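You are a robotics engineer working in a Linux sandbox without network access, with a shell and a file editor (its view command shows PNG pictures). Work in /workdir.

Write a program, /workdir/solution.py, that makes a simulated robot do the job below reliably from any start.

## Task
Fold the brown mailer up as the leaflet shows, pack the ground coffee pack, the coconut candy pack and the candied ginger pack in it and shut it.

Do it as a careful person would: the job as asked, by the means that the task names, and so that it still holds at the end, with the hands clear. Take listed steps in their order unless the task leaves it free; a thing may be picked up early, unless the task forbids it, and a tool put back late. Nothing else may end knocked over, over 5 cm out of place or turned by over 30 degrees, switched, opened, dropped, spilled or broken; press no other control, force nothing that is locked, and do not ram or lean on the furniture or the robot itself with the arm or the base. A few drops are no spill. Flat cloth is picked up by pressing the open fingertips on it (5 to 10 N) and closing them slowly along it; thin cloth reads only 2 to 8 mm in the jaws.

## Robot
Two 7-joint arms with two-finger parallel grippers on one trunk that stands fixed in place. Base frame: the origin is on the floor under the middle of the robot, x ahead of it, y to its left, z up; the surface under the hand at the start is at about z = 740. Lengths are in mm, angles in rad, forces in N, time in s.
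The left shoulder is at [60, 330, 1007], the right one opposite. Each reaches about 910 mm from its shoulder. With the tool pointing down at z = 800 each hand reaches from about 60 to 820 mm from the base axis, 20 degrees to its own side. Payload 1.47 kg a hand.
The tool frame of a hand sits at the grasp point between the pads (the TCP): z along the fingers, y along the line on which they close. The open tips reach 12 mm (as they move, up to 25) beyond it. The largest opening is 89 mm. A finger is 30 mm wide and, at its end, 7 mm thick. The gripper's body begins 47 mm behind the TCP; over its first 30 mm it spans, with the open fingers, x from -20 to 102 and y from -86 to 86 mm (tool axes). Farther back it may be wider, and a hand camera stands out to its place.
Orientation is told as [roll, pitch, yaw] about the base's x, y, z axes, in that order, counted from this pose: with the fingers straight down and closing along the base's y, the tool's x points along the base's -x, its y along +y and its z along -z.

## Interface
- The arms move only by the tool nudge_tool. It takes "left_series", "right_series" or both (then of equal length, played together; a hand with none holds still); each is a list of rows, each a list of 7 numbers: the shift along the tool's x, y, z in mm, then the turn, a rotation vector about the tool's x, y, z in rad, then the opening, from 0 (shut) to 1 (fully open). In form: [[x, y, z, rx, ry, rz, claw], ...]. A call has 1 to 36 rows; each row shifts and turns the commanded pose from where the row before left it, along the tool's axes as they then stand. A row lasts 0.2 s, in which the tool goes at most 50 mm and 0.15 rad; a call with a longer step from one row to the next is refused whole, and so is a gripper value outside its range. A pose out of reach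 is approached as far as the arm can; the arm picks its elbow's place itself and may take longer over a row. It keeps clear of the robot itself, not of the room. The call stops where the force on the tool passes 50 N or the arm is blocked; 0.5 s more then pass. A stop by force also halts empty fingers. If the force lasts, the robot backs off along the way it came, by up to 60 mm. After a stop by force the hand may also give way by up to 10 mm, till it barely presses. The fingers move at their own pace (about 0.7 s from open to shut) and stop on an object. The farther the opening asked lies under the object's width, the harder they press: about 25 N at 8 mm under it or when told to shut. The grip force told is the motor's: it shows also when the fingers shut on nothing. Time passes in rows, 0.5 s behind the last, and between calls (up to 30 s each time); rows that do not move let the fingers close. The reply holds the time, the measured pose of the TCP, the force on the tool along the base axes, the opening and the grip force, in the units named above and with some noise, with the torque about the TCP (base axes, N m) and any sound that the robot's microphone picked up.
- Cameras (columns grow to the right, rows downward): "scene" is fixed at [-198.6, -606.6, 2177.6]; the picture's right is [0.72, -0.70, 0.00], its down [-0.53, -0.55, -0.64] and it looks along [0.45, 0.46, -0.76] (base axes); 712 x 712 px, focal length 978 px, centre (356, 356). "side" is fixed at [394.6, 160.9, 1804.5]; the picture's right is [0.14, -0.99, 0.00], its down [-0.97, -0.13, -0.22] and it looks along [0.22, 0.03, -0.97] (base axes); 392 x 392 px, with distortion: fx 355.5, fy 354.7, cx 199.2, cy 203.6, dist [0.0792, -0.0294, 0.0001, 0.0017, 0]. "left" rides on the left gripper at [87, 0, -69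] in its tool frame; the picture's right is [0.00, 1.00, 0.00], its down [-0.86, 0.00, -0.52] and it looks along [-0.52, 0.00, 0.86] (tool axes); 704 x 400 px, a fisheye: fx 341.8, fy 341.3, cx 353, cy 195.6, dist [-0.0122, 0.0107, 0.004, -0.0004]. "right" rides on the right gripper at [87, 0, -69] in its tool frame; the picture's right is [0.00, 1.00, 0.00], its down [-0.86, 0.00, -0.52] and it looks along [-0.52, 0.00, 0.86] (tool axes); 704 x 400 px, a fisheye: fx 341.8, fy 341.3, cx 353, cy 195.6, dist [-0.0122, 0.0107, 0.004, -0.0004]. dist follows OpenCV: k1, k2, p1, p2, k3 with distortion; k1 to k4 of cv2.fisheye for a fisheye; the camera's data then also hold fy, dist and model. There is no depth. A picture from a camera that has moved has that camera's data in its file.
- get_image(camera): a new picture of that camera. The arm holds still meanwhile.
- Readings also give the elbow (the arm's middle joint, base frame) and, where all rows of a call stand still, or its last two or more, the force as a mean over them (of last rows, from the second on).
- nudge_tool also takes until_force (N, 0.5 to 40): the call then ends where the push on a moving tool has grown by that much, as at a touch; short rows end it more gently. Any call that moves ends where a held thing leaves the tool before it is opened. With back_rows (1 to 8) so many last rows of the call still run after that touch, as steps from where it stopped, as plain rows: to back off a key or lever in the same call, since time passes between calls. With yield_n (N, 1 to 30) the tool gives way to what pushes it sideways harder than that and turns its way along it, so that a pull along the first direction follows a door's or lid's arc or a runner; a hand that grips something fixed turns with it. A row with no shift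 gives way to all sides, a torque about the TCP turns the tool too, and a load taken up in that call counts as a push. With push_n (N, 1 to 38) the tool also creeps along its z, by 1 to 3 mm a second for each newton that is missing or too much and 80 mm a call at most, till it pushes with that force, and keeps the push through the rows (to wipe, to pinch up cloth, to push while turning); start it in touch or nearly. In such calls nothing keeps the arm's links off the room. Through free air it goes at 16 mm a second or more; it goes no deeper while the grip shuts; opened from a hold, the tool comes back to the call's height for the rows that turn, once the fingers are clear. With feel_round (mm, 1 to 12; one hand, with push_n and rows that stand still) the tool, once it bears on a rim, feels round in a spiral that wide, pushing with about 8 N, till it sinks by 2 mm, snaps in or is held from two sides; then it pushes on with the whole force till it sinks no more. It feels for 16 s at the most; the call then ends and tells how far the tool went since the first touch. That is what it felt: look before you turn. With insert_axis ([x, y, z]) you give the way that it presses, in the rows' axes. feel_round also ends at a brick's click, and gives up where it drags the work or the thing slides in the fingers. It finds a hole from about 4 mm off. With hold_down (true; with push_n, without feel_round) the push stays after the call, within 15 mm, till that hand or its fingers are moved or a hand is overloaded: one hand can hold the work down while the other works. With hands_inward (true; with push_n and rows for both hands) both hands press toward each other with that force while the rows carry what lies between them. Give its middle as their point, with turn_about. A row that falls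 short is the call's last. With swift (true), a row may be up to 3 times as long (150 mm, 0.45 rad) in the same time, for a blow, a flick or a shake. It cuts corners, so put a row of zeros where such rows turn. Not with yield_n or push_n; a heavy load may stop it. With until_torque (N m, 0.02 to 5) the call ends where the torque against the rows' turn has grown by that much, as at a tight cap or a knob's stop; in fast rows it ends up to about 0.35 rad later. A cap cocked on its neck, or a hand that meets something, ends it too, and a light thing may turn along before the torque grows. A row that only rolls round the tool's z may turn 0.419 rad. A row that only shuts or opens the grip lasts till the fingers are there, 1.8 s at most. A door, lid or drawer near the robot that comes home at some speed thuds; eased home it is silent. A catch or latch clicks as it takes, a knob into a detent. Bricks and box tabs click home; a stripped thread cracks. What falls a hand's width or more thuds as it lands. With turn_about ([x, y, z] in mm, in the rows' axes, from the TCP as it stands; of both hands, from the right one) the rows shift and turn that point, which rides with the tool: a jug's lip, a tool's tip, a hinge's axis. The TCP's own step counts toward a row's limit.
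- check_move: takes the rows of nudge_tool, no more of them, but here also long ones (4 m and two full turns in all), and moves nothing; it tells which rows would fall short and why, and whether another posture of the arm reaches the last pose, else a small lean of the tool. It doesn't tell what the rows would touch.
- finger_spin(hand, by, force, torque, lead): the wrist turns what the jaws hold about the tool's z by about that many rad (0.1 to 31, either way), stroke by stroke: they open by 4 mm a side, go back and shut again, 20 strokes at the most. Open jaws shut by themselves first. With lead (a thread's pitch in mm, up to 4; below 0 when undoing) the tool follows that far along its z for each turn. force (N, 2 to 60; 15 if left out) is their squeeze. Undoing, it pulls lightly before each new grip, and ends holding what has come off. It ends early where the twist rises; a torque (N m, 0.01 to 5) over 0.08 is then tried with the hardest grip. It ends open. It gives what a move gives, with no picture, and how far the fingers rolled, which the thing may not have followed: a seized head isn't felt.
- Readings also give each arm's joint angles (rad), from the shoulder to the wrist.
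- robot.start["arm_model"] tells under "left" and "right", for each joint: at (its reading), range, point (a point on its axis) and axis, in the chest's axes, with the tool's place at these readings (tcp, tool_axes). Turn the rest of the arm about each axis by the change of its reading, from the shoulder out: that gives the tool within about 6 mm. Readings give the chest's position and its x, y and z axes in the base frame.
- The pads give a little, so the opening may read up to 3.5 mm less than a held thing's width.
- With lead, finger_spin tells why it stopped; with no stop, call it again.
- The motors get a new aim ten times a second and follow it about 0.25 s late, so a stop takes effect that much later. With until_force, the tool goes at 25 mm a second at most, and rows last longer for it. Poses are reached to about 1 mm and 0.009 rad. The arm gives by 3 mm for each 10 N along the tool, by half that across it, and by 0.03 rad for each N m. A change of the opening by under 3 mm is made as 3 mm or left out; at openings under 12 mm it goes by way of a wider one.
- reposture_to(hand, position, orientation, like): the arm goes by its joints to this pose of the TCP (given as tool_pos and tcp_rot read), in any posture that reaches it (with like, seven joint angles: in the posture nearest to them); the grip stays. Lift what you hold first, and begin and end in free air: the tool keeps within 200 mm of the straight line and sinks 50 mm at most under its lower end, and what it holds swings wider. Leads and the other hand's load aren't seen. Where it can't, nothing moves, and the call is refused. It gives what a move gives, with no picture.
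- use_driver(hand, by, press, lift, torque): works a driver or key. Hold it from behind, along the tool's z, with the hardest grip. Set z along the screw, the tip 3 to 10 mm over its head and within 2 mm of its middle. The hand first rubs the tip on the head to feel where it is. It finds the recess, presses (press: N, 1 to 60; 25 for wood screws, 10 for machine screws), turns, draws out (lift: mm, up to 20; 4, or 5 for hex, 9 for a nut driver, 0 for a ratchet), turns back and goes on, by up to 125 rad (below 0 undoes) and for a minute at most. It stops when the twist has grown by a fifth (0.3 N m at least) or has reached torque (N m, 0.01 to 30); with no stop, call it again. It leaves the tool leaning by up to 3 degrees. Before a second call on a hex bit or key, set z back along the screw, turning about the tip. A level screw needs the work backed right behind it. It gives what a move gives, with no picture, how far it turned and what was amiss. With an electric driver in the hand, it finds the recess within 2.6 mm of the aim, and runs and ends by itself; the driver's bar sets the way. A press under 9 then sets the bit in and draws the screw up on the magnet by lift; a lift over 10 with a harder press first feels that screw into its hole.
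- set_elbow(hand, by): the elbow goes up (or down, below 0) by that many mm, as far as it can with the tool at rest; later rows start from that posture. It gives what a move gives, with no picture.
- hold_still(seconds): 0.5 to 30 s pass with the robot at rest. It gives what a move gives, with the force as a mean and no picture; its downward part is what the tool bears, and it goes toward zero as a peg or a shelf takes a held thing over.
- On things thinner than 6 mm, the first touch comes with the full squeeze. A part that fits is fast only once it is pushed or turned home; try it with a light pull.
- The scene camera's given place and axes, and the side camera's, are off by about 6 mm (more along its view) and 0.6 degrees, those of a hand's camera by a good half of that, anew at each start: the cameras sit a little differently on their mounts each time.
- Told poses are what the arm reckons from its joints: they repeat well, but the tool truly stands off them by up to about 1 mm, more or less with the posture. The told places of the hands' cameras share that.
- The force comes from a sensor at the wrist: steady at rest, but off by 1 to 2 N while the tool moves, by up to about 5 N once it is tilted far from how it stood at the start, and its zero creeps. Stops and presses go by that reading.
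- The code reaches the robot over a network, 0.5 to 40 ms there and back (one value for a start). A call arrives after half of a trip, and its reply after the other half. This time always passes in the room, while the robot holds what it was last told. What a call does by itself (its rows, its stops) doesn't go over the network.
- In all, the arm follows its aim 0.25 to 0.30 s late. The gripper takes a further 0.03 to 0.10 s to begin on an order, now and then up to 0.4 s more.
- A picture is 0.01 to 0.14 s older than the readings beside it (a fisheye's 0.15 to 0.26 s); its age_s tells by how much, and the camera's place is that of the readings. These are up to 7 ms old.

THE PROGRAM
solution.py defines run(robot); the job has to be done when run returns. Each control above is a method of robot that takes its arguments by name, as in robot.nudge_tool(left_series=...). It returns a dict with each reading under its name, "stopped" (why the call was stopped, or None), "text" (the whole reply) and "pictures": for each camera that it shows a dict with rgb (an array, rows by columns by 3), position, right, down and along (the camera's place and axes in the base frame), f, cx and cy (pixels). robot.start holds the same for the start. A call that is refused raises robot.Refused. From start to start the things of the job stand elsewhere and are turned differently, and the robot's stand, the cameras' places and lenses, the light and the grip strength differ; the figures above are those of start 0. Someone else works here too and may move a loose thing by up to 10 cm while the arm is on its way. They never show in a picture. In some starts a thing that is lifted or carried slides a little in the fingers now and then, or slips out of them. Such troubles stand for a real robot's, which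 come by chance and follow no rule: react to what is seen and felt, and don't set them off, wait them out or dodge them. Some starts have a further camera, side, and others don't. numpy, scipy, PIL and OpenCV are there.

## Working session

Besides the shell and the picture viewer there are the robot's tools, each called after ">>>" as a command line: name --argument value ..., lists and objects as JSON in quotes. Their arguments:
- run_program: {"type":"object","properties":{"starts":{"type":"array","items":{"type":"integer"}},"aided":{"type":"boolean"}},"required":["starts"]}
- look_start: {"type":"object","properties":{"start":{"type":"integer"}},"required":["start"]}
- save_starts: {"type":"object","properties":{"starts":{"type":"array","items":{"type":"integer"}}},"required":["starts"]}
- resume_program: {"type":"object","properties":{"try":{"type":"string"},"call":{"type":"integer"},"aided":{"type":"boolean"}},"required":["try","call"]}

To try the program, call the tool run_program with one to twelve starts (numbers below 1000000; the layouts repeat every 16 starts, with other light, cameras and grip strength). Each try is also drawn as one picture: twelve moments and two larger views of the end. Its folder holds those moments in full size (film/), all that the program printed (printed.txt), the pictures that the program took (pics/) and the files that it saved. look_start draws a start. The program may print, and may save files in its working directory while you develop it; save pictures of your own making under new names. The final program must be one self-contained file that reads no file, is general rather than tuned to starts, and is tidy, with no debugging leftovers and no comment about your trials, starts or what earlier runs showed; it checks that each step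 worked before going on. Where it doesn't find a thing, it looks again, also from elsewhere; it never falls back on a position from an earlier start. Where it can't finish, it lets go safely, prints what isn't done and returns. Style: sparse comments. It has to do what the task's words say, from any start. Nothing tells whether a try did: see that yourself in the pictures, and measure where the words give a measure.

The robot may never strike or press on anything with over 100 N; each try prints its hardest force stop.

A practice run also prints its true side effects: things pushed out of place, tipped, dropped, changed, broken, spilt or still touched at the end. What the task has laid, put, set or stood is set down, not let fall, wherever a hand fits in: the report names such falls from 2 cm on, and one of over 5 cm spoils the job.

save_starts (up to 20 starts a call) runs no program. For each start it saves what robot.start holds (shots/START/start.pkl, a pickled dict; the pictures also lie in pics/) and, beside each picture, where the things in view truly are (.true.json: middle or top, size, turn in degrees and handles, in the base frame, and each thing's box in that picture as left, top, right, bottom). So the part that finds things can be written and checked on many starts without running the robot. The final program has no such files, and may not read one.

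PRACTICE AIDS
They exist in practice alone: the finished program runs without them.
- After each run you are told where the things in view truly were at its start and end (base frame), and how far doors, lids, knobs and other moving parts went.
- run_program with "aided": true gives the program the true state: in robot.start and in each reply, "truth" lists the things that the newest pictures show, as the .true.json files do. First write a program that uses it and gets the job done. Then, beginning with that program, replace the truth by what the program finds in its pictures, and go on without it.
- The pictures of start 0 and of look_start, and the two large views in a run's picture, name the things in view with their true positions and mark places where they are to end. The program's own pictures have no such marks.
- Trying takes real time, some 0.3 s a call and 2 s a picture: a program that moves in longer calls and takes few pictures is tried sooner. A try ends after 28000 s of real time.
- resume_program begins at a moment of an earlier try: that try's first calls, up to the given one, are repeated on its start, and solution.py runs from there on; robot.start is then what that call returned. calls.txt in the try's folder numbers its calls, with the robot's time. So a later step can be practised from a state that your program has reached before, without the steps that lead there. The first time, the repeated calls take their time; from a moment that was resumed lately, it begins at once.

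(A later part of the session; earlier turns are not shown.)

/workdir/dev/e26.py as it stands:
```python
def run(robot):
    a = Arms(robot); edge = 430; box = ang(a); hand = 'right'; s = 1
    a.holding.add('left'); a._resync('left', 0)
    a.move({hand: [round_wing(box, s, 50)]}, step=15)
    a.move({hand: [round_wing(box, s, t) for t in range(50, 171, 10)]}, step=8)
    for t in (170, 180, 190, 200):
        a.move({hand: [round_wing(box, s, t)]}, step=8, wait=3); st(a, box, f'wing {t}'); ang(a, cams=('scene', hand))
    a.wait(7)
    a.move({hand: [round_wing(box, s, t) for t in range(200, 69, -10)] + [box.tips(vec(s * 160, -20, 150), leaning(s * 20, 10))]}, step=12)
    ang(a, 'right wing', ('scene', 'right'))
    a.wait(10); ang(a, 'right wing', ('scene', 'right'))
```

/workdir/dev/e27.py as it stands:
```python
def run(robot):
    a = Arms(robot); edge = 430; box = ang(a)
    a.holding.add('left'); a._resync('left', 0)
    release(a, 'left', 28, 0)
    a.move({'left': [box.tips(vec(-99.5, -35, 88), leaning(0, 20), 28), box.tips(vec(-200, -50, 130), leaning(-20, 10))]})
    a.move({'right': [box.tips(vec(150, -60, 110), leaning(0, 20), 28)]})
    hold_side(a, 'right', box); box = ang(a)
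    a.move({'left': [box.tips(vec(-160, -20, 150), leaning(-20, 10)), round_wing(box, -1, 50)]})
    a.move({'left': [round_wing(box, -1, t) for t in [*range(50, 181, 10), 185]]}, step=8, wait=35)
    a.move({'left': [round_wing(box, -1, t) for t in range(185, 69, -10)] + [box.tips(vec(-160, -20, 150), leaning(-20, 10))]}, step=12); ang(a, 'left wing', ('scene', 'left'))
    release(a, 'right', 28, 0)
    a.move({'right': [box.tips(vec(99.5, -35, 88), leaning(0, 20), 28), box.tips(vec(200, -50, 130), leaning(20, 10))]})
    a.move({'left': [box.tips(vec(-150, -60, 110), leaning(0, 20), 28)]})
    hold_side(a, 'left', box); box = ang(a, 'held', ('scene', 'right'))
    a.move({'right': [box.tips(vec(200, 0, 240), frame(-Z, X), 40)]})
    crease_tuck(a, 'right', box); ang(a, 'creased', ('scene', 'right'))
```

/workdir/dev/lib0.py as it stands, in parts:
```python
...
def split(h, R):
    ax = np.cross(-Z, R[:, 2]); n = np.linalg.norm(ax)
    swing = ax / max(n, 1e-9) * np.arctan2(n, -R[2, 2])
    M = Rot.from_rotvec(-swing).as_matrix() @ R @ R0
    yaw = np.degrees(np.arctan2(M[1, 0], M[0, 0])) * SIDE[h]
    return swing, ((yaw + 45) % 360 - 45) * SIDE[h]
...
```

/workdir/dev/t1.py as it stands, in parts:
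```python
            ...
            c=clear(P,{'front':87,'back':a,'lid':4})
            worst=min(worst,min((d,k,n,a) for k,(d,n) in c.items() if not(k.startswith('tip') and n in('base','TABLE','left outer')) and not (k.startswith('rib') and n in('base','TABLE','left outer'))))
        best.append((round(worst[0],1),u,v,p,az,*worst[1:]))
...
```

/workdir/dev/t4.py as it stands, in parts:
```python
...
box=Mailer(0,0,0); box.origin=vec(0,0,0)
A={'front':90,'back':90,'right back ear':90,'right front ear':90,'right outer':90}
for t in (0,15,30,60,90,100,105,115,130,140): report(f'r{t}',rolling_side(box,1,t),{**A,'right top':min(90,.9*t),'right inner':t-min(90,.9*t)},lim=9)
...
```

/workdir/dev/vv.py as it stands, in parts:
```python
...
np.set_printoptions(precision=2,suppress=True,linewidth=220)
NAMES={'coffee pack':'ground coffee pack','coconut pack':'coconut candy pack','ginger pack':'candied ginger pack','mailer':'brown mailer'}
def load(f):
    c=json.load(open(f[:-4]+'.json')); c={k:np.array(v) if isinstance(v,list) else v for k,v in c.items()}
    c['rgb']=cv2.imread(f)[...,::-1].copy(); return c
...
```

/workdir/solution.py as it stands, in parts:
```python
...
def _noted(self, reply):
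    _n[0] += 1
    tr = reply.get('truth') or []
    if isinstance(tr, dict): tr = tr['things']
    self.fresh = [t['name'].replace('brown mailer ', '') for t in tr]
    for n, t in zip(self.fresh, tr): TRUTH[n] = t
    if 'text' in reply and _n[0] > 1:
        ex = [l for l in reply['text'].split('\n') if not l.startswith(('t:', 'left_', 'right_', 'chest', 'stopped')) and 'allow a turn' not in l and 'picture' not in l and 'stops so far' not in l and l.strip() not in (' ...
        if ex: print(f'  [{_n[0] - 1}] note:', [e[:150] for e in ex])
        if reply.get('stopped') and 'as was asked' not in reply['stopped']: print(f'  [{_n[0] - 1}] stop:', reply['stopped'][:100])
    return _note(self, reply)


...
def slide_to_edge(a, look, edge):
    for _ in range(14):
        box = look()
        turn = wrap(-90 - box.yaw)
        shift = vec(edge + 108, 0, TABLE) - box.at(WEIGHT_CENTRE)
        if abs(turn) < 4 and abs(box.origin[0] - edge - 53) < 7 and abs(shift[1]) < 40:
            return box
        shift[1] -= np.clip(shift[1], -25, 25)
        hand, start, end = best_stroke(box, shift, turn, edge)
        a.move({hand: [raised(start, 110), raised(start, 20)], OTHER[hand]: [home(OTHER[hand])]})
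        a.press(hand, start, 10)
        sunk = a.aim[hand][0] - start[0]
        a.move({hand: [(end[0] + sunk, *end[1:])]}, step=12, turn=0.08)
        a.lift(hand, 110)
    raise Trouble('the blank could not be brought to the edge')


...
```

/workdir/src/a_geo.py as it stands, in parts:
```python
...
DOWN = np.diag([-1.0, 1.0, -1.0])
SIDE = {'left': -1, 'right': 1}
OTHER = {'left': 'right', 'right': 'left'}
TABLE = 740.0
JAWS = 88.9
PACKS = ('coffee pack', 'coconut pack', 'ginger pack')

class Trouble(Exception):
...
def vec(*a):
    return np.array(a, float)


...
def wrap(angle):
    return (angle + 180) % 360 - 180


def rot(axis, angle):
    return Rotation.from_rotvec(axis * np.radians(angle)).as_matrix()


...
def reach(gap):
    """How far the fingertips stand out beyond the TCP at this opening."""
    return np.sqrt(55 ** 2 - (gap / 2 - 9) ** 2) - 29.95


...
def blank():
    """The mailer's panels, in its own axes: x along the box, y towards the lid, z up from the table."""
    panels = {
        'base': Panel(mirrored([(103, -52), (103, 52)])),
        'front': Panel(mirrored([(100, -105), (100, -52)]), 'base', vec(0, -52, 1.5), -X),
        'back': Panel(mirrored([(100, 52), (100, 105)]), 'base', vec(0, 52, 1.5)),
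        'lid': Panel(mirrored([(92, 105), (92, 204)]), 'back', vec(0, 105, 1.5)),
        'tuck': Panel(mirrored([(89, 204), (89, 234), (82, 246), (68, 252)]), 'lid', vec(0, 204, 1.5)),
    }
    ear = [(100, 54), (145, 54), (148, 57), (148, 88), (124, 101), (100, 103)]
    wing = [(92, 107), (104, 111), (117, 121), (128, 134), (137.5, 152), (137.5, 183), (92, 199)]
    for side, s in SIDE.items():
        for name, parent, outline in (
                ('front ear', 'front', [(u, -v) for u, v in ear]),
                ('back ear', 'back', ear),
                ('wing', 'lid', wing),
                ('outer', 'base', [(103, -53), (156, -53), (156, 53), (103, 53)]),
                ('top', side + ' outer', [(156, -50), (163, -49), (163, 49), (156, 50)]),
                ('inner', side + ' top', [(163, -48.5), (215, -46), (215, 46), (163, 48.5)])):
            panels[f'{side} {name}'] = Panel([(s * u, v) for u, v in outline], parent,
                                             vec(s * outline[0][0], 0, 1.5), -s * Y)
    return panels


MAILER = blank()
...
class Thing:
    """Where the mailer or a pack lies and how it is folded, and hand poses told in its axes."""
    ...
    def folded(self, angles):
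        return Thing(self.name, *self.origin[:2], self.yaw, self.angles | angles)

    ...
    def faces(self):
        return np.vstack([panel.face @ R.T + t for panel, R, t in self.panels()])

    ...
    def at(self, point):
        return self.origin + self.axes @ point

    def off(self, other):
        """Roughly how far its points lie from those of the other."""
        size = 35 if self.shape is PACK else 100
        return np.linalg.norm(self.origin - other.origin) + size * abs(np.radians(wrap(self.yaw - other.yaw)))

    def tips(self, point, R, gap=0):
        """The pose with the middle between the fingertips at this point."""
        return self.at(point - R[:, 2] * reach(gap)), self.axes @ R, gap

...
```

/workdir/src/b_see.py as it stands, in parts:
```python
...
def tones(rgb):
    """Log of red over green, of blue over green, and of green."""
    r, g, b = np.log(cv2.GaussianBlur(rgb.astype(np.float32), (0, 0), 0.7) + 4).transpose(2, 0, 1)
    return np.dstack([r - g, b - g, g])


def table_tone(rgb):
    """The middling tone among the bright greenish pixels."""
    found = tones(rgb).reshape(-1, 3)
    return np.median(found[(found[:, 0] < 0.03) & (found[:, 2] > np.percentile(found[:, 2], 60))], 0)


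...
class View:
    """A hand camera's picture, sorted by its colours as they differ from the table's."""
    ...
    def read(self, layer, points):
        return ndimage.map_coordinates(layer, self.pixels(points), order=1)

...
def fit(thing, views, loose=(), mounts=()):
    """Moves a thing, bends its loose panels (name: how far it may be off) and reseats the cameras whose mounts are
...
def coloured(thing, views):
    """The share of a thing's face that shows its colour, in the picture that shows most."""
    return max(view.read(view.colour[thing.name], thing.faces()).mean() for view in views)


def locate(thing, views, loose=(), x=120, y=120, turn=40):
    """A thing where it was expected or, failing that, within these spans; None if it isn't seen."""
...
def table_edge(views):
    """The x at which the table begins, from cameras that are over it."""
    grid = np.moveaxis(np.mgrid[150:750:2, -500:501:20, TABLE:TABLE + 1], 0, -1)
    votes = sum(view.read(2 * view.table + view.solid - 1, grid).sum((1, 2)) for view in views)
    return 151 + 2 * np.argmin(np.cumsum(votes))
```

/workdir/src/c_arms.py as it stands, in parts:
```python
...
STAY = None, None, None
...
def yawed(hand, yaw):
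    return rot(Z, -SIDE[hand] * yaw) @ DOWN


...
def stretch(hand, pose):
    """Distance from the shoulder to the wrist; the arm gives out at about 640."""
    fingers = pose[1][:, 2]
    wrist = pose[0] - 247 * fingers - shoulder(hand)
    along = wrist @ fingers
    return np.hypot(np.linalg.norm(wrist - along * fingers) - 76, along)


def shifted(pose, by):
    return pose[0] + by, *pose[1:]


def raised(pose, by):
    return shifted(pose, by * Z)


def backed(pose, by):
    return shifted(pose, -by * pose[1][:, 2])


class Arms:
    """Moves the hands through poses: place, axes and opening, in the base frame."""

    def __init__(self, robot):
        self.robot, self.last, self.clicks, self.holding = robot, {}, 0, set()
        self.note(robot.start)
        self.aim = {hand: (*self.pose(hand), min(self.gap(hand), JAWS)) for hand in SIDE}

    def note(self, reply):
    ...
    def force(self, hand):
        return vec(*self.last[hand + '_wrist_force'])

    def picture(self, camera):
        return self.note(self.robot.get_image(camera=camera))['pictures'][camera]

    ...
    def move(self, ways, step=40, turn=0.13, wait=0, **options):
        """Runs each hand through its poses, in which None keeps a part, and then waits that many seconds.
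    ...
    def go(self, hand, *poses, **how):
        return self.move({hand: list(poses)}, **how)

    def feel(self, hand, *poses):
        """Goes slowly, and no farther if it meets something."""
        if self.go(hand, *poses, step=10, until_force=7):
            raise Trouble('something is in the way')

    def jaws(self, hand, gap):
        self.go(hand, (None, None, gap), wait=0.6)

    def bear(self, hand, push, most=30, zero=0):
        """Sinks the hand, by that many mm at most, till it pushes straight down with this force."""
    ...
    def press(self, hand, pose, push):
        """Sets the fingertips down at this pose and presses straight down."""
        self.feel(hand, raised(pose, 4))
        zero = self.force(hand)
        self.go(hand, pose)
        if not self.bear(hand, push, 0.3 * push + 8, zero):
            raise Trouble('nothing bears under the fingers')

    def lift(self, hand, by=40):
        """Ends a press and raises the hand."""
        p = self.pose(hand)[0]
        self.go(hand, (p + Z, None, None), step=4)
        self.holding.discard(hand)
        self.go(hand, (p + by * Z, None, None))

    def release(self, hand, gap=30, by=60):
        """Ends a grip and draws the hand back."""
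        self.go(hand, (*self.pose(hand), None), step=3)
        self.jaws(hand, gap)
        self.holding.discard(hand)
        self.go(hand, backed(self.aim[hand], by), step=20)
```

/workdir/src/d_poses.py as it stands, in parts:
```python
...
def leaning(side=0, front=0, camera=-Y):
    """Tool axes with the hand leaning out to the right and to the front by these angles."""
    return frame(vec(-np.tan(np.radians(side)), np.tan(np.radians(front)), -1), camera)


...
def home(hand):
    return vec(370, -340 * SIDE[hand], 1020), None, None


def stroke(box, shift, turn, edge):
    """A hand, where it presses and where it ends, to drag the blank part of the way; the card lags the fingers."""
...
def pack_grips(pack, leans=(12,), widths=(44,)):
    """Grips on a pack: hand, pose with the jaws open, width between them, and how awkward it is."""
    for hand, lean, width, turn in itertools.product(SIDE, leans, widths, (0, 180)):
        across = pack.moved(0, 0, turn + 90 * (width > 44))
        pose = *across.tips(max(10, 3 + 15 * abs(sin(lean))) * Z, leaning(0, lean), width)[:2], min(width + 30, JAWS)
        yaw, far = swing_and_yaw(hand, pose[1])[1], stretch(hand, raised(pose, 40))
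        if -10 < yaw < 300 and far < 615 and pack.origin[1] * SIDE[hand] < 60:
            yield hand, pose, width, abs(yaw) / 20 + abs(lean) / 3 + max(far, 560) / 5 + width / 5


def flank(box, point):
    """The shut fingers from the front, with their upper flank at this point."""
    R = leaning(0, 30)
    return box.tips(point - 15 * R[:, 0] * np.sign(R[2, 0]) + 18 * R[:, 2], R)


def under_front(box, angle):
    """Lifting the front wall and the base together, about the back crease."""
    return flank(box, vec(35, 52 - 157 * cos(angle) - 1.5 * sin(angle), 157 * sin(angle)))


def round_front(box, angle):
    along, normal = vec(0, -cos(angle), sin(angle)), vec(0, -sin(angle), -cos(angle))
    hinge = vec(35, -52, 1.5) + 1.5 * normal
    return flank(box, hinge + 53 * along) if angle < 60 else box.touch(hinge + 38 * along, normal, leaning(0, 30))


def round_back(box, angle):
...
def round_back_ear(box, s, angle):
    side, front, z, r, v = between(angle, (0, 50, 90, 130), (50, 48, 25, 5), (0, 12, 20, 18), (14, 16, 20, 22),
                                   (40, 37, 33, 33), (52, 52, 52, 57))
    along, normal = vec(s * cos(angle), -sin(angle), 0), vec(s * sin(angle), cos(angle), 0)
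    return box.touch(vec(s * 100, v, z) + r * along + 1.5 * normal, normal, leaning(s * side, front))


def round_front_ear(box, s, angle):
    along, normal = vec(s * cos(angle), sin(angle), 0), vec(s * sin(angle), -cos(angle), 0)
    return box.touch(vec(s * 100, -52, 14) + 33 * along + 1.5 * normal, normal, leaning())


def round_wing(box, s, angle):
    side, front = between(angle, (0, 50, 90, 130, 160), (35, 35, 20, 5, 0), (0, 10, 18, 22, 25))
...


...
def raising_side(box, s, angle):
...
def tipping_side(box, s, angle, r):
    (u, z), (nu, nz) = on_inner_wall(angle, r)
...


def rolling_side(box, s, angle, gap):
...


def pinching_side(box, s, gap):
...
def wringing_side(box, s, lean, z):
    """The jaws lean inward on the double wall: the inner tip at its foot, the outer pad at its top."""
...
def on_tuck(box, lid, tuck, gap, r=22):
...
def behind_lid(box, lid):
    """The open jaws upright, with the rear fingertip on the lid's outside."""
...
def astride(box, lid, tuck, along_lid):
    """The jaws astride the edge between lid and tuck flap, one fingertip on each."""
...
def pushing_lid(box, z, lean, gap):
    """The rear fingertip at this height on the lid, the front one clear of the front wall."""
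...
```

```bash
cd /workdir/src && cat > e_job.py <<'E'


# ---------------------------------------------------------------- the job

def sweep(first, last, step):
    return np.linspace(first, last, 1 + int(np.ceil(abs(last - first) / step)))


class Job:
    def __init__(self, robot):
        self.arms = Arms(robot)
        self.tones = {hand: table_tone(self.arms.picture(hand)['rgb']) for hand in SIDE}
        self.mounts = {hand: np.zeros(6) for hand in SIDE}
        self.box, self.edge, self.packs, self.packed = Thing('mailer', 560, 0, 0), None, {}, []

    def views(self, poses):
        self.arms.move({hand: [pose] for hand, pose in poses.items()})
        return [View(hand, self.arms.picture(hand), self.tones[hand], self.mounts[hand]) for hand in poses]

    def overview(self, x):
        """Pictures of the whole table, first looking ahead and then to the sides."""
        return [view for place, yaw in (((max(x - 150, 300), 200, 1080), 0), ((x, 230, 1050), 90))
                for view in self.views({hand: (vec(1, -s, 1) * place, yawed(hand, yaw), 0) for hand, s in SIDE.items()})]

    def survey(self):
        box = locate(self.box, self.views(dict.fromkeys(SIDE, STAY)), (), 300, 300, 180) or self.box
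        views = self.overview(np.clip(box.origin[0] - 30, 330, 620))
        box = locate(box, views, (), 300, 300, 180)
        if not box:
            raise Trouble('the blank is not to be seen')
        self.box = fit(box, views, (), self.mounts)[0]
        self.edge = table_edge(views[2:])
        for name in PACKS:
            self.find(name, views)

    def find(self, name, views=None):
        views = views or self.overview(self.edge + 130)
        self.packs[name] = locate(Thing(name, self.edge + 220, 0, 0), views, (), 200, 560, 90)
        if not self.packs[name]:
            raise Trouble(f'the {name} is not to be seen')

    def calibrate(self):
        """Finds how the cameras sit, from the flat blank seen with each hand turned three ways."""
        box = self.look()
        views = []
        for point, lean, camera in ((vec(150, -60, 230), 0, -Y), (vec(170, 20, 220), 0, -X), (vec(150, 130, 210), 25, Y)):
            views += self.views({hand: box.tips(point * vec(s, 1, 1), leaning(0, lean, camera * vec(s, 1, 1)))
                                 for hand, s in SIDE.items()})
        self.box = fit(box, views, (), self.mounts)[0]

    def look(self, hands=SIDE):
        """Finds the mailer again with the hands that are free, and returns it with its folds as they are seen."""
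        loose = {name: 3 if angle == 90 else 8 if angle else 2 for name, angle in self.box.angles.items() if name != 'base'}
        x, y = self.box.faces().mean(0)[:2]
        for back, apart, z in ((110, 170, 980), (150, 240, 1080)):
            self.seen = self.views({hand: (vec(max(x - back, 240), y - SIDE[hand] * apart, z), DOWN, 0)
                                    for hand in hands if hand not in self.arms.holding})
            box = locate(self.box, self.seen, loose)
            if box:
                self.box = box.folded(self.box.angles)
                return box
        raise Trouble('the mailer is not to be seen')

    def confirm(self, slack=7):
        """Looks whether the mailer is where it was taken hold of."""
        before = self.box
        if self.look().off(before) > slack:
            raise Trouble('the mailer has shifted')
        return self.box

    def expect(self, angles, slack):
        """Looks whether these folds have taken."""
        self.box = self.box.folded(angles)
        seen = self.look()
        for name, angle in angles.items():
            if seen.angles[name] < angle - slack:
                raise Trouble(f'the {name} stands at {seen.angles[name]:.0f} degrees only')

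    # Packs

    def take(self, name, **choice):
        """Grips a pack, looking again on the way. Returns the hand and the pack as it lay."""
        a = self.arms
        for _ in range(6):
            grips = list(pack_grips(self.packs[name], **choice))
            if not grips:
                raise Trouble(f'the {name} lies out of reach')
            hand, pose, width, _ = min(grips, key=lambda grip: grip[3])
            guess = self.packs[name]
            a.move({hand: [(None, None, pose[2])], OTHER[hand]: [home(OTHER[hand])]})
            a.go(hand, backed(pose, 200))
            pack = locate(guess, self.views({hand: backed(pose, 110)}), turn=90)
            if not pack:
                a.go(hand, backed(pose, 200))
                self.find(name)
                continue
            pack = self.packs[name] = pack.moved(0, 0, 180 * (abs(wrap(pack.yaw - guess.yaw)) > 90))
            if pack.off(guess) > 25:
                a.go(hand, backed(pose, 200))
                continue
            pose = along_with(pose, guess, pack)
            a.go(hand, backed(pose, 35))
            if not a.go(hand, pose, step=10, until_force=6):
                there = locate(pack, self.views({hand: STAY}), turn=90)
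                if there and np.linalg.norm(there.origin - pack.origin) < 7:
                    a.jaws(hand, width - 3)
                    if abs(a.gap(hand) - width) < 2.2:
                        return hand, pack
            a.jaws(hand, pose[2])
            a.go(hand, backed(pose, 200))
        raise Trouble(f'the {name} could not be gripped')

    def park(self, name):
        """Sets a pack aside if it lies in the way or is hard to reach."""
        a, pack = self.arms, self.packs[name]
        middle = self.box.at(55 * Y)[1]
        if min(abs(pack.origin[1] - middle), abs(pack.origin[1])) > 300 and any(pack_grips(pack)):
            return
        hand, pack = self.take(name, leans=(12, 25, 35, -25, -35, -50), widths=(44, 70))
        y = max(430, 310 - SIDE[hand] * middle)
        spots = [vec(self.edge + x, -SIDE[hand] * (y + out), TABLE) for out, x in itertools.product((0, 110), (70, 160))]
        others = [self.packs[other].origin for other in PACKS if other != name]
        spot = max(spots, key=lambda spot: min(110, *(np.linalg.norm(spot - other) for other in others)))
        grip = a.aim[hand]
        end = shifted(grip, spot - pack.origin)
        gap = a.gap(hand)
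        a.go(hand, raised(grip, 27), raised(end, 27), raised(end, 10), step=25)
        a.go(hand, raised(end, -2), step=2, until_force=3)
        held = a.gap(hand) > gap - 1.5
        a.jaws(hand, gap + 20)
        self.packs[name] = pack.moved(*(spot - pack.origin)[:2], 0)
        a.go(hand, raised(end, 60), raised(end, 200))
        if not held:
            self.find(name)
            raise Trouble(f'the {name} slipped')

    def pack(self, name, u):
        a = self.arms
        hand, pack = self.take(name)
        box, grip, R = self.box, a.aim[hand], leaning(0, 12)
        end = *box.tips(vec(u, 3, 13), R, 44)[:2], None
        over = *box.tips(vec(0.85 * u, 3, 13), R, 44)[:2], None
        beside = *box.tips(vec(SIDE[hand] * 220, -10, 40), R, 44)[:2], None
        a.go(hand, raised(grip, 27), beside, step=30)
        if a.gap(hand) < 42:
            a.go(hand, raised(beside, 150))
            self.find(name)
            raise Trouble(f'the {name} slipped')
        a.go(hand, raised(beside, 45), backed(over, 72), backed(over, 62), step=25)
        a.feel(hand, backed(over, 10), raised(end, 8))
        a.go(hand, raised(end, -3), step=2, until_force=3)
        a.jaws(hand, 48)
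        a.go(hand, raised(end, 18), backed(over, 40), backed(over, 110), step=20)
        self.look([hand])
        self.packs[name] = Thing(name, *self.box.at(vec(u, 3, 0))[:2], self.box.yaw)
        if coloured(self.packs[name], self.seen) < 0.4:
            raise Trouble(f'the {name} is not in its place')

    # Holding and moving the mailer

    def slide_to_edge(self):
        """Drags the blank till its front wall overhangs the table's edge."""
        a = self.arms
        for _ in range(16):
            box = self.look()
            turn, shift = wrap(-90 - box.yaw), vec(self.edge + 108, 0, TABLE) - box.at(55 * Y)
            if abs(turn) < 5 and abs(box.origin[0] - self.edge - 53) < 9 and abs(shift[1]) < 45:
                return
            shift[1] -= np.clip(shift[1], -25, 25)
            hand, start, end = stroke(box, shift, turn, self.edge)
            a.move({hand: [raised(start, 130), raised(start, 30)], OTHER[hand]: [home(OTHER[hand])]})
            a.press(hand, start, 10)
            a.go(hand, shifted(end, a.aim[hand][0] - start[0]), step=12, turn=0.08)
            a.lift(hand, 130)
        raise Trouble('the blank could not be brought to the edge')

    def hold_down(self, u, v, R=leaning(-20, 0, -X), gap=0, push=25):
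        """The left hand presses a flat panel on the table."""
        pose = self.box.tips(vec(u, v, 3 + 15 * abs(R[2, 0]) + (gap / 2 + 6) * abs(R[2, 1])), R, gap)
        self.arms.go('left', raised(pose, 110), raised(pose, 30))
        self.arms.press('left', pose, push)
        return self.confirm()

    def pinch(self, hand, point, R, gap, push, most):
        """Grips a wall from above and holds the mailer down by it."""
        a, pose = self.arms, (*self.box.tips(point, R, 6)[:2], gap)
        a.go(hand, backed(pose, 110), backed(pose, 42))
        a.feel(hand, pose)
        a.jaws(hand, 0)
        if a.gap(hand) < 1.5:
            raise Trouble('the jaws missed the wall')
        a.bear(hand, push, most)

    def hold_side(self, hand):
        self.pinch(hand, vec(SIDE[hand] * 99.5, -15, 34), leaning(0, 20), 28, 5, 4)
        return self.confirm()

    def carry(self, hand, behind_edge, y, yaw):
        goal = Thing('mailer', self.edge + behind_edge, y, yaw, self.box.angles)
        self.arms.go(hand, along_with(self.arms.aim[hand], self.box, goal), step=10, turn=0.05)
        self.box = goal
        return self.confirm(12)

    # Folding. The card springs back, so each crease is bent well past its angle and held there a while.

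    def reach_under_front(self):
        a, below, aside = self.arms, flank(self.box, vec(35, -108, -5)), flank(self.box, vec(35, -130, -5))
        a.go('right', raised(aside, 120), raised(aside, 35))
        a.feel('right', aside)
        a.go('right', below)
        return below, aside

    def bend_back(self, first, most, seconds):
        a, box = self.arms, self.box
        aside, clear = 55 * box.axes[:, 0], box.tips(vec(240, 20, 140), leaning(35, 0, Y))
        a.go('right', clear, shifted(round_back(box, first), aside + 60 * Z), shifted(round_back(box, first), aside))
        a.go('right', *(round_back(box, t) for t in sweep(first, most, 4.5)), step=12, wait=seconds)
        a.go('right', *(round_back(box, t) for t in sweep(most, 0.45 * most, 4.5)),
             shifted(round_back(box, 0.45 * most), aside), step=14)
        a.go('right', clear)

    def start_back(self):
        """Lifts the base about the back crease, so that the back wall will stand off the table, and bends that on."""
        a = self.arms
        self.slide_to_edge()
        if self.box.angles['back'] < 20:
            box = self.hold_down(-15, 78)
            way_in = self.reach_under_front()
            a.go('right', *(under_front(box, t) for t in sweep(0, 65, 5)), step=10, wait=2)
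            a.go('right', *(under_front(box, t) for t in sweep(60, 0, 5)), *way_in, step=15)
            a.go('right', raised(way_in[1], 30), box.tips(vec(200, -140, 130), leaning(0, 30)))
            a.lift('left', 70)
            self.box = box.folded({'back': 30})
        self.hold_down(-15, -25, leaning(-10, 25, -X))
        self.bend_back(15, 110, 2)
        a.lift('left', 70)
        self.expect({'back': 55}, 15)

    def fold_front(self):
        a = self.arms
        self.slide_to_edge()
        box = self.hold_down(-15, 10)
        self.reach_under_front()
        a.go('right', *(round_front(box, t) for t in sweep(0, 146, 10)), step=6, wait=7)
        a.go('right', *(round_front(box, t) for t in sweep(130, 60, 10)), step=8)
        a.go('right', box.tips(vec(200, -130, 120), leaning(0, 30)))
        a.lift('left', 90)
        self.expect({'front': 82}, 10)

    def fold_back(self):
        self.hold_down(-185, 0, gap=76, push=30)
        self.bend_back(45, 146, 7)
        self.arms.lift('left', 120)
        self.expect({'back': 80}, 10)

    def fold_ears(self, hand):
        a, s, holder = self.arms, SIDE[hand], OTHER[hand]
        a.go(holder, self.box.tips(vec(-s * 140, -55, 150), leaning(camera=-s * X), 34))
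        self.pinch(holder, vec(-s * 65, -53, 20), leaning(camera=-s * X), 34, 4, 2)
        box = self.confirm()
        aside = shifted(round_back_ear(box, s, -18), 50 * s * box.axes[:, 0])
        a.go(hand, raised(aside, 100), aside)
        a.go(hand, *(round_back_ear(box, s, t) for t in sweep(-15, 160, 10)), step=8, wait=2)
        a.go(hand, *(round_back_ear(box, s, t) for t in sweep(160, 60, 10)), box.tips(vec(s * 150, 0, 80), leaning(s * 20)), step=12)
        a.go(hand, raised(round_front_ear(box, s, -25), 66), round_front_ear(box, s, -25))
        a.go(hand, *(round_front_ear(box, s, t) for t in sweep(-25, 160, 10)), step=8, wait=2)
        a.go(hand, *(round_front_ear(box, s, t) for t in sweep(160, 60, 10)), box.tips(vec(s * 160, -30, 90), leaning()), step=12)
        a.release(holder, by=130)
        self.expect({hand + ' front ear': 88, hand + ' back ear': 86, 'back': 74}, 12)

    def roll_side(self, hand):
        """Raises the outer wall over the ears, rolls the inner one down behind them and presses its tab home."""
        a, s, holder = self.arms, SIDE[hand], OTHER[hand]
        if self.box.angles[holder + ' outer']:
            self.hold_side(holder)
        else:
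            # Pushing the other ears' tips down stands both long walls upright.
            self.pinch(holder, vec(-s * 100, 3.5, 24), leaning(0, 10), 40, 27, 25)
            a.bear(holder, 10)
            self.box = self.box.folded({name: 90 for name in MAILER if 'front' in name or 'back' in name})
            self.confirm()
        box = self.carry(holder, 25, -10 * s + 10, -90 - 12 * s)
        below, aside = (shifted(raising_side(box, s, 0), box.axes @ vec(s * out, 0, -5)) for out in (3, 25))
        a.go(hand, raised(aside, 100), raised(aside, 35))
        a.feel(hand, aside)
        a.go(hand, below, *(raising_side(box, s, t) for t in sweep(0, 90, 6)), step=10)
        a.go(hand, *(tipping_side(box, s, t, 18) for t in sweep(0, 105, 5)), step=8, wait=3)
        a.go(hand, tipping_side(box, s, 90, 18), tipping_side(box, s, 88, 36),
             *(rolling_side(box, s, 90, gap) for gap in sweep(0, 60, 10)), step=4)
        a.go(hand, *(rolling_side(box, s, t, np.interp(t, (115, 130, 140), (60, 46, 38))) for t in sweep(95, 140, 5)), step=8)
        a.go(hand, *(pinching_side(box, s, gap) for gap in (32, 28, 22, 18)), step=8, wait=0.4)
        a.go(hand, wringing_side(box, s, 5, 22), step=3, wait=0.8)
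        a.go(hand, wringing_side(box, s, 14, 16), step=2, turn=0.03)
        a.bear(hand, 28, 12)
        a.release(hand, 34)
        top = box.tips(vec(s * 98.5, 0, 60), leaning(0, 12))
        a.go(hand, raised(top, 15), wait=0.4)
        a.press(hand, top, 22)
        a.lift(hand, 30)
        self.expect({hand + ' outer': 90, hand + ' top': 90, hand + ' inner': 90}, 12)
        self.carry(holder, 75, 0, -90) if s > 0 else None
        a.release(holder)
        self.look()

    def fold_wing(self, hand):
        a, s = self.arms, SIDE[hand]
        box = self.hold_side(OTHER[hand])
        aside = shifted(round_wing(box, s, -20), 40 * s * box.axes[:, 0])
        a.go(hand, raised(aside, 40), aside)
        a.go(hand, *(round_wing(box, s, t) for t in sweep(-20, 185, 10)), step=8, wait=7)
        a.go(hand, *(round_wing(box, s, t) for t in sweep(185, 75, 10)), box.tips(vec(s * 160, -20, 150), leaning(s * 20, 10)), step=12)
        a.release(OTHER[hand], 28)
        self.expect({hand + ' wing': 101}, 12)

    def crease_tuck(self):
        a = self.arms
        box = self.hold_side('left')
        a.go('right', box.tips(vec(200, 0, 240), leaning(camera=X), 40), on_tuck(box, 0, 0, 40, 75))
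        a.feel('right', on_tuck(box, 0, 0, 40))
        a.jaws('right', 0)
        a.go('right', *(on_tuck(box, -t / 7.5, t, 0) for t in sweep(0, 112, 7)), step=10, wait=7)
        a.go('right', *(on_tuck(box, t / 3 - 15, 112 - t, 0) for t in sweep(0, 45, 5)), step=10)
        a.jaws('right', 30)
        a.go('right', on_tuck(box, 0, 67, 30, 70), step=15)
        a.go('right', box.tips(vec(140, -50, 230), leaning(camera=X)))
        a.release('left', 28)
        self.expect({'tuck': 64}, 15)

    def shut(self):
        """Tips the lid, squeezes the tuck flap under it till it hangs behind the front wall, and pushes the lid home."""
        a = self.arms
        top = self.box.tips(vec(-97, -10, 61), leaning(-65))
        a.go('left', raised(backed(top, 80), 60), raised(backed(top, 20), 15))
        a.press('left', top, 20)
        box = self.confirm()
        first = box.angles['lid'] - 8
        a.go('right', box.tips(vec(170, -40, 240), leaning(camera=X), 75), raised(behind_lid(box, first), 70))
        a.go('right', behind_lid(box, first), step=20)
        a.go('right', *(behind_lid(box, t) for t in sweep(first, 52, 5)), step=8)
        a.go('right', astride(box, 52, 60, 82), step=4, wait=0.6)
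        for state in ((52, 80, 74), (52, 95, 66), (52, 105, 60), (53, 114, 56), (61, 114, 54), (68, 110, 53)):
            a.go('right', astride(box, *state), step=3, turn=0.04, wait=0.2)
        gap = a.aim['right'][2]
        a.go('right', pushing_lid(box, 71, 12, gap), step=3, turn=0.04)
        a.lift('left', 15)
        a.go('left', backed(a.aim['left'], 60))
        a.go('right', *(pushing_lid(box, z, lean, gap) for z, lean in ((62, 7), (55, 0), (51, 0))), step=3, turn=0.04, wait=1)
        a.go('right', raised(a.aim['right'], 15), step=3)
        a.go('right', box.tips(vec(60, -20, 150), leaning(camera=X), gap))
        self.expect({'lid': 90, 'tuck': 90, 'left wing': 90, 'right wing': 90}, 5)

    def steps(self):
        yield 'find the things', self.survey
        for name in PACKS:
            yield f'set the {name} aside', self.park, name
        yield 'bring the blank to the edge', self.slide_to_edge
        yield 'set up the cameras', self.calibrate
        yield 'crease the back wall', self.start_back
        yield 'fold the front wall', self.fold_front
        yield 'fold the back wall', self.fold_back
        for hand in SIDE:
            yield f'fold the {hand} ears', self.fold_ears, hand
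        for hand in SIDE:
            yield f'fold the {hand} side', self.roll_side, hand
        right, middle, left = sorted(PACKS, key=lambda name: self.packs[name].origin[1])
        for name, u in ((left, -59), (right, 59), (middle, 0)):
            yield f'put the {name} in', self.pack, name, u
        self.look()
        for hand in SIDE:
            yield f'fold the {hand} wing', self.fold_wing, hand
        yield 'crease the tuck flap', self.crease_tuck
        yield 'shut the lid', self.shut
E
python3 - <<'E'
s=open('/workdir/src/c_arms.py').read()
s=s.replace('''class Arms:''','''def along_with(pose, thing, goal):
    """The pose as it goes along when the thing is moved to the goal."""
    turn = goal.axes @ thing.axes.T
    return goal.origin + turn @ (pose[0] - thing.origin), turn @ pose[1], pose[2]


class Arms:''')
open('/workdir/src/c_arms.py','w').write(s)
E
cat > /workdir/src/z_dev.py <<'E'


# ================================================================ development aids
import pickle, sys, traceback, time
np.set_printoptions(precision=1, suppress=True, linewidth=200)
NAMES = {'coffee pack': 'ground coffee pack', 'coconut pack': 'coconut candy pack', 'ginger pack': 'candied ginger pack', 'mailer': 'brown mailer'}
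TRUTH, CALLS, JOB, LOOKS = {}, [-1], [], [0]
_note, _move, _locate = Arms.note, Arms.move, locate


def short(n):
    return n.replace('brown mailer ', '').replace(' wall', '').replace('lid wing', 'wing').replace(' flap', '')


def log(*a):
    print(f'[{CALLS[0]}]', *a)


def noted(self, reply):
    CALLS[0] += 1
    tr = reply.get('truth') or []
    if isinstance(tr, dict): tr = tr['things']
    for t in tr: TRUTH[short(t['name'])] = t | {'call': CALLS[0]}
    if 'text' in reply and CALLS[0] > 0:
        ex = [l for l in reply['text'].split('\n') if not l.startswith(('t:', 'left_', 'right_', 'chest', 'stopped')) and 'allow a turn' not in l and 'picture' not in l and 'stops so far' not in l and l.strip() not in ('', 'taken')]
        if ex: log('  note:', [e[:150] for e in ex])
        if reply.get('stopped'): log('  stop:', reply['stopped'][:90])
    return _note(self, reply)


def true_thing(name, since=4):
    t = TRUTH.get(NAMES[name])
    if not t: return None
    thing = Thing(name, *t['centre'][:2], t['yaw'])
    if name == 'mailer':
        thing = thing.folded({n: TRUTH[n]['now'] for n in MAILER if n in TRUTH and 'now' in TRUTH[n]})
        pts = [(vec(0, 0), t['centre'][:2])] + [(vec(*p), TRUTH[n]['pivot'][:2]) for n, p in (('front', (0, -51.5)), ('back', (0, 51.5)), ('left outer', (-103, 0)), ('right outer', (103, 0)))
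               if n in TRUTH and TRUTH[n]['call'] >= t['call'] - 3]
        if len(pts) > 2 and t['tilt'] < 2:
            A = [r for p, _ in pts for r in ([1, 0, *(rot(Z, t['yaw'] + 90)[:1, :2] @ p)], [0, 1, *(rot(Z, t['yaw'] + 90)[1:2, :2] @ p)])] + [[0, 0, 57.3]]
            b = [c for p, q in pts for c in vec(*q) - thing.at(vec(*p, 0))[:2]] + [0]
            d = np.linalg.lstsq(np.array(A), np.array(b), rcond=None)[0]
            thing = thing.moved(d[0], d[1], np.degrees(d[2]))
    return thing


def angles_text(angles, names=None):
    return ' '.join(f"{''.join(w[0] for w in n.split())}={v:.0f}" for n, v in angles.items() if abs(v) > 2.5 and (names is None or n in names))


def spied(thing, views, loose=(), *a, **k):
    t0 = time.time()
    found = _locate(thing, views, loose, *a, **k)
    share, true = locate.share, true_thing(thing.name)
    LOOKS[0] += 1
    pack = lambda t: t and (t.name, *t.origin[:2], t.yaw, t.angles)
    if SAVE:
        small = [(v.hand, {**v.picture, 'rgb': cv2.imencode('.png', v.picture['rgb'])[1]}) for v in views]
        pickle.dump(dict(views=small, tones=JOB[0].tones, mounts=dict(JOB[0].mounts), prior=pack(thing), loose=dict(loose), true=pack(true), args=(a, k), step=JOB[1]), open(f'look{LOOKS[0]:03d}.pkl', 'wb'))
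    text = f'look{LOOKS[0]} {thing.name} x{len(views)} share {share:.2f} '
    if found:
        text += f'{found.origin[:2]} {found.yaw:.1f} {angles_text(found.angles)}'
    if true:
        fresh = [n for n in MAILER if n in TRUTH and TRUTH[n]['call'] > CALLS[0] - 4]
        turn = found and wrap(2 * (found.yaw - true.yaw)) / 2
        text += (f' ERR {found.origin[:2] - true.origin[:2]} {turn:.1f}' if found else ' NONE') + f" TRUE {angles_text(true.angles, fresh)} tilt {TRUTH[NAMES[thing.name]]['tilt']}"
        if USE_TRUTH == 'all' or USE_TRUTH and (not found or found.moved(0, 0, true.yaw - found.yaw + turn).off(true) > (USE_TRUTH if thing.name == 'mailer' else 15)):
            text += ' USED TRUTH'
            found = true.folded({n: thing.angles[n] for n in true.angles if n not in fresh})
        elif USE_TRUTH and thing.name == 'mailer':
            found = found.folded({n: true.angles[n] if n in fresh else thing.angles[n] for n in true.angles})
    log(text)
    return found


def moved(self, ways, step=40, turn=0.13, wait=0, **options):
    out = _move(self, ways, step, turn, wait, **options)
    who = [f for f in traceback.extract_stack() if f.name not in ('moved', 'go', 'feel')][-1]
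    if JOB and step <= 15 and who.name not in ('bear', 'lift', 'release') and CHATTY:
        box = JOB[0].box
        text = ' '.join(f"{h[0]}:{box.axes.T @ (self.pose(h)[0] + self.pose(h)[1][:, 2] * reach(self.gap(h)) - box.origin)} F{box.axes.T @ self.force(h)} w{self.gap(h)}" for h in SIDE if h in ways or h in self.holding)
        if CHATTY > 1 and TRUTH and 'until_force' not in options:
            for c in ('scene', *ways): self.picture(c)
            m = TRUTH['brown mailer']
            text += f" | {m['centre']} {m['yaw']} {m['tilt']} " + angles_text(true_thing('mailer').angles, [n for n in MAILER if n in TRUTH and TRUTH[n]['call'] > CALLS[0] - 2])
        log(f"{who.name}:{who.lineno} t={self.last['t']:.0f}", text)
    return out


Arms.note, Arms.move, locate = noted, moved, spied


def remember(job, name):
    pack = lambda t: t and (t.name, *t.origin[:2], t.yaw, t.angles)
    state = dict(tones=job.tones, mounts=job.mounts, box=pack(job.box), edge=job.edge, packs={n: pack(p) for n, p in job.packs.items()}, step=name, aim=job.arms.aim, calls=CALLS[0])
    pickle.dump(state, open(f'state{CALLS[0]:04d}.pkl', 'wb'))


def run(robot):
    job = Job(robot)
    JOB[:] = job, ''
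    skip = None
    if RESUME:
        state = pickle.load(open(RESUME, 'rb'))
        job.tones, job.mounts, job.edge, skip = state['tones'], state['mounts'], state['edge'], state['step']
        job.box, job.packs = Thing(*state['box']), {n: Thing(*p) for n, p in state['packs'].items()}
        CALLS[0] += state['calls']
    for name, step, *args in job.steps():
        if skip not in (None, name): continue
        skip, JOB[1] = None, name
        remember(job, name)
        log(f"===== {name} t={job.arms.last['t']:.0f} edge {job.edge} clicks {job.arms.clicks}")
        if name == UNTIL: return
        try:
            step(*args)
        except Trouble as trouble:
            log('TROUBLE', trouble, [f'{f.name}:{f.lineno}' for f in traceback.extract_tb(sys.exc_info()[2])][1:4])
            for c in ('scene', 'left', 'right'): job.arms.picture(c)
            if TRUTH: log(true_thing('mailer').origin, angles_text(true_thing('mailer').angles))
            return
    log('mounts', job.mounts)
    job.arms.move({hand: [home(hand)] for hand in SIDE})
E
cat > /workdir/src/mk.sh <<'E'
#!/bin/bash
# mk.sh 'USE_TRUTH=3; CHATTY=2'
cd /workdir/src; cat a_geo.py b_see.py c_arms.py d_poses.py e_job.py z_dev.py > ../solution.py
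sed -i 's/^    locate.share = share/    SHARE[0] = share/; s/locate\.share/SHARE[0]/' ../solution.py
echo "SHARE = [0]; USE_TRUTH = 0; CHATTY = 1; SAVE = True; RESUME = None; UNTIL = None; $1" >> ../solution.py
python3 -m py_compile ../solution.py && echo ok
E
chmod +x /workdir/src/mk.sh; /workdir/src/mk.sh "USE_TRUTH='all'; CHATTY=2"
```

```text
ok
```

```bash
cd /workdir/src && python3 - <<'E'
s=open('e_job.py').read()
s=s.replace('''            a.go(hand, backed(pose, 200))
            pack = locate''','''            pack = locate''')
s=s.replace('''                a.go(hand, backed(pose, 200))
                self.find''','''                self.find''')
s=s.replace('''                a.go(hand, backed(pose, 200))
                continue''','''                continue''')
s=s.replace("a.go(hand, backed(pose, 200))","a.go(hand, backed(pose, 110))")
s=s.replace("SIDE[hand] * 220, -10, 40","SIDE[hand] * 260, -10, 40")
s=s.replace("raised(end, 60), raised(end, 200))","backed(end, 110))")
open('e_job.py','w').write(s)
s=open('d_poses.py').read()
s=s.replace("stretch(hand, raised(pose, 40))","max(stretch(hand, pose), stretch(hand, backed(pose, 110)))")
open('d_poses.py','w').write(s)
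E
./mk.sh "USE_TRUTH='all'; CHATTY=2"
```

```text
ok
```

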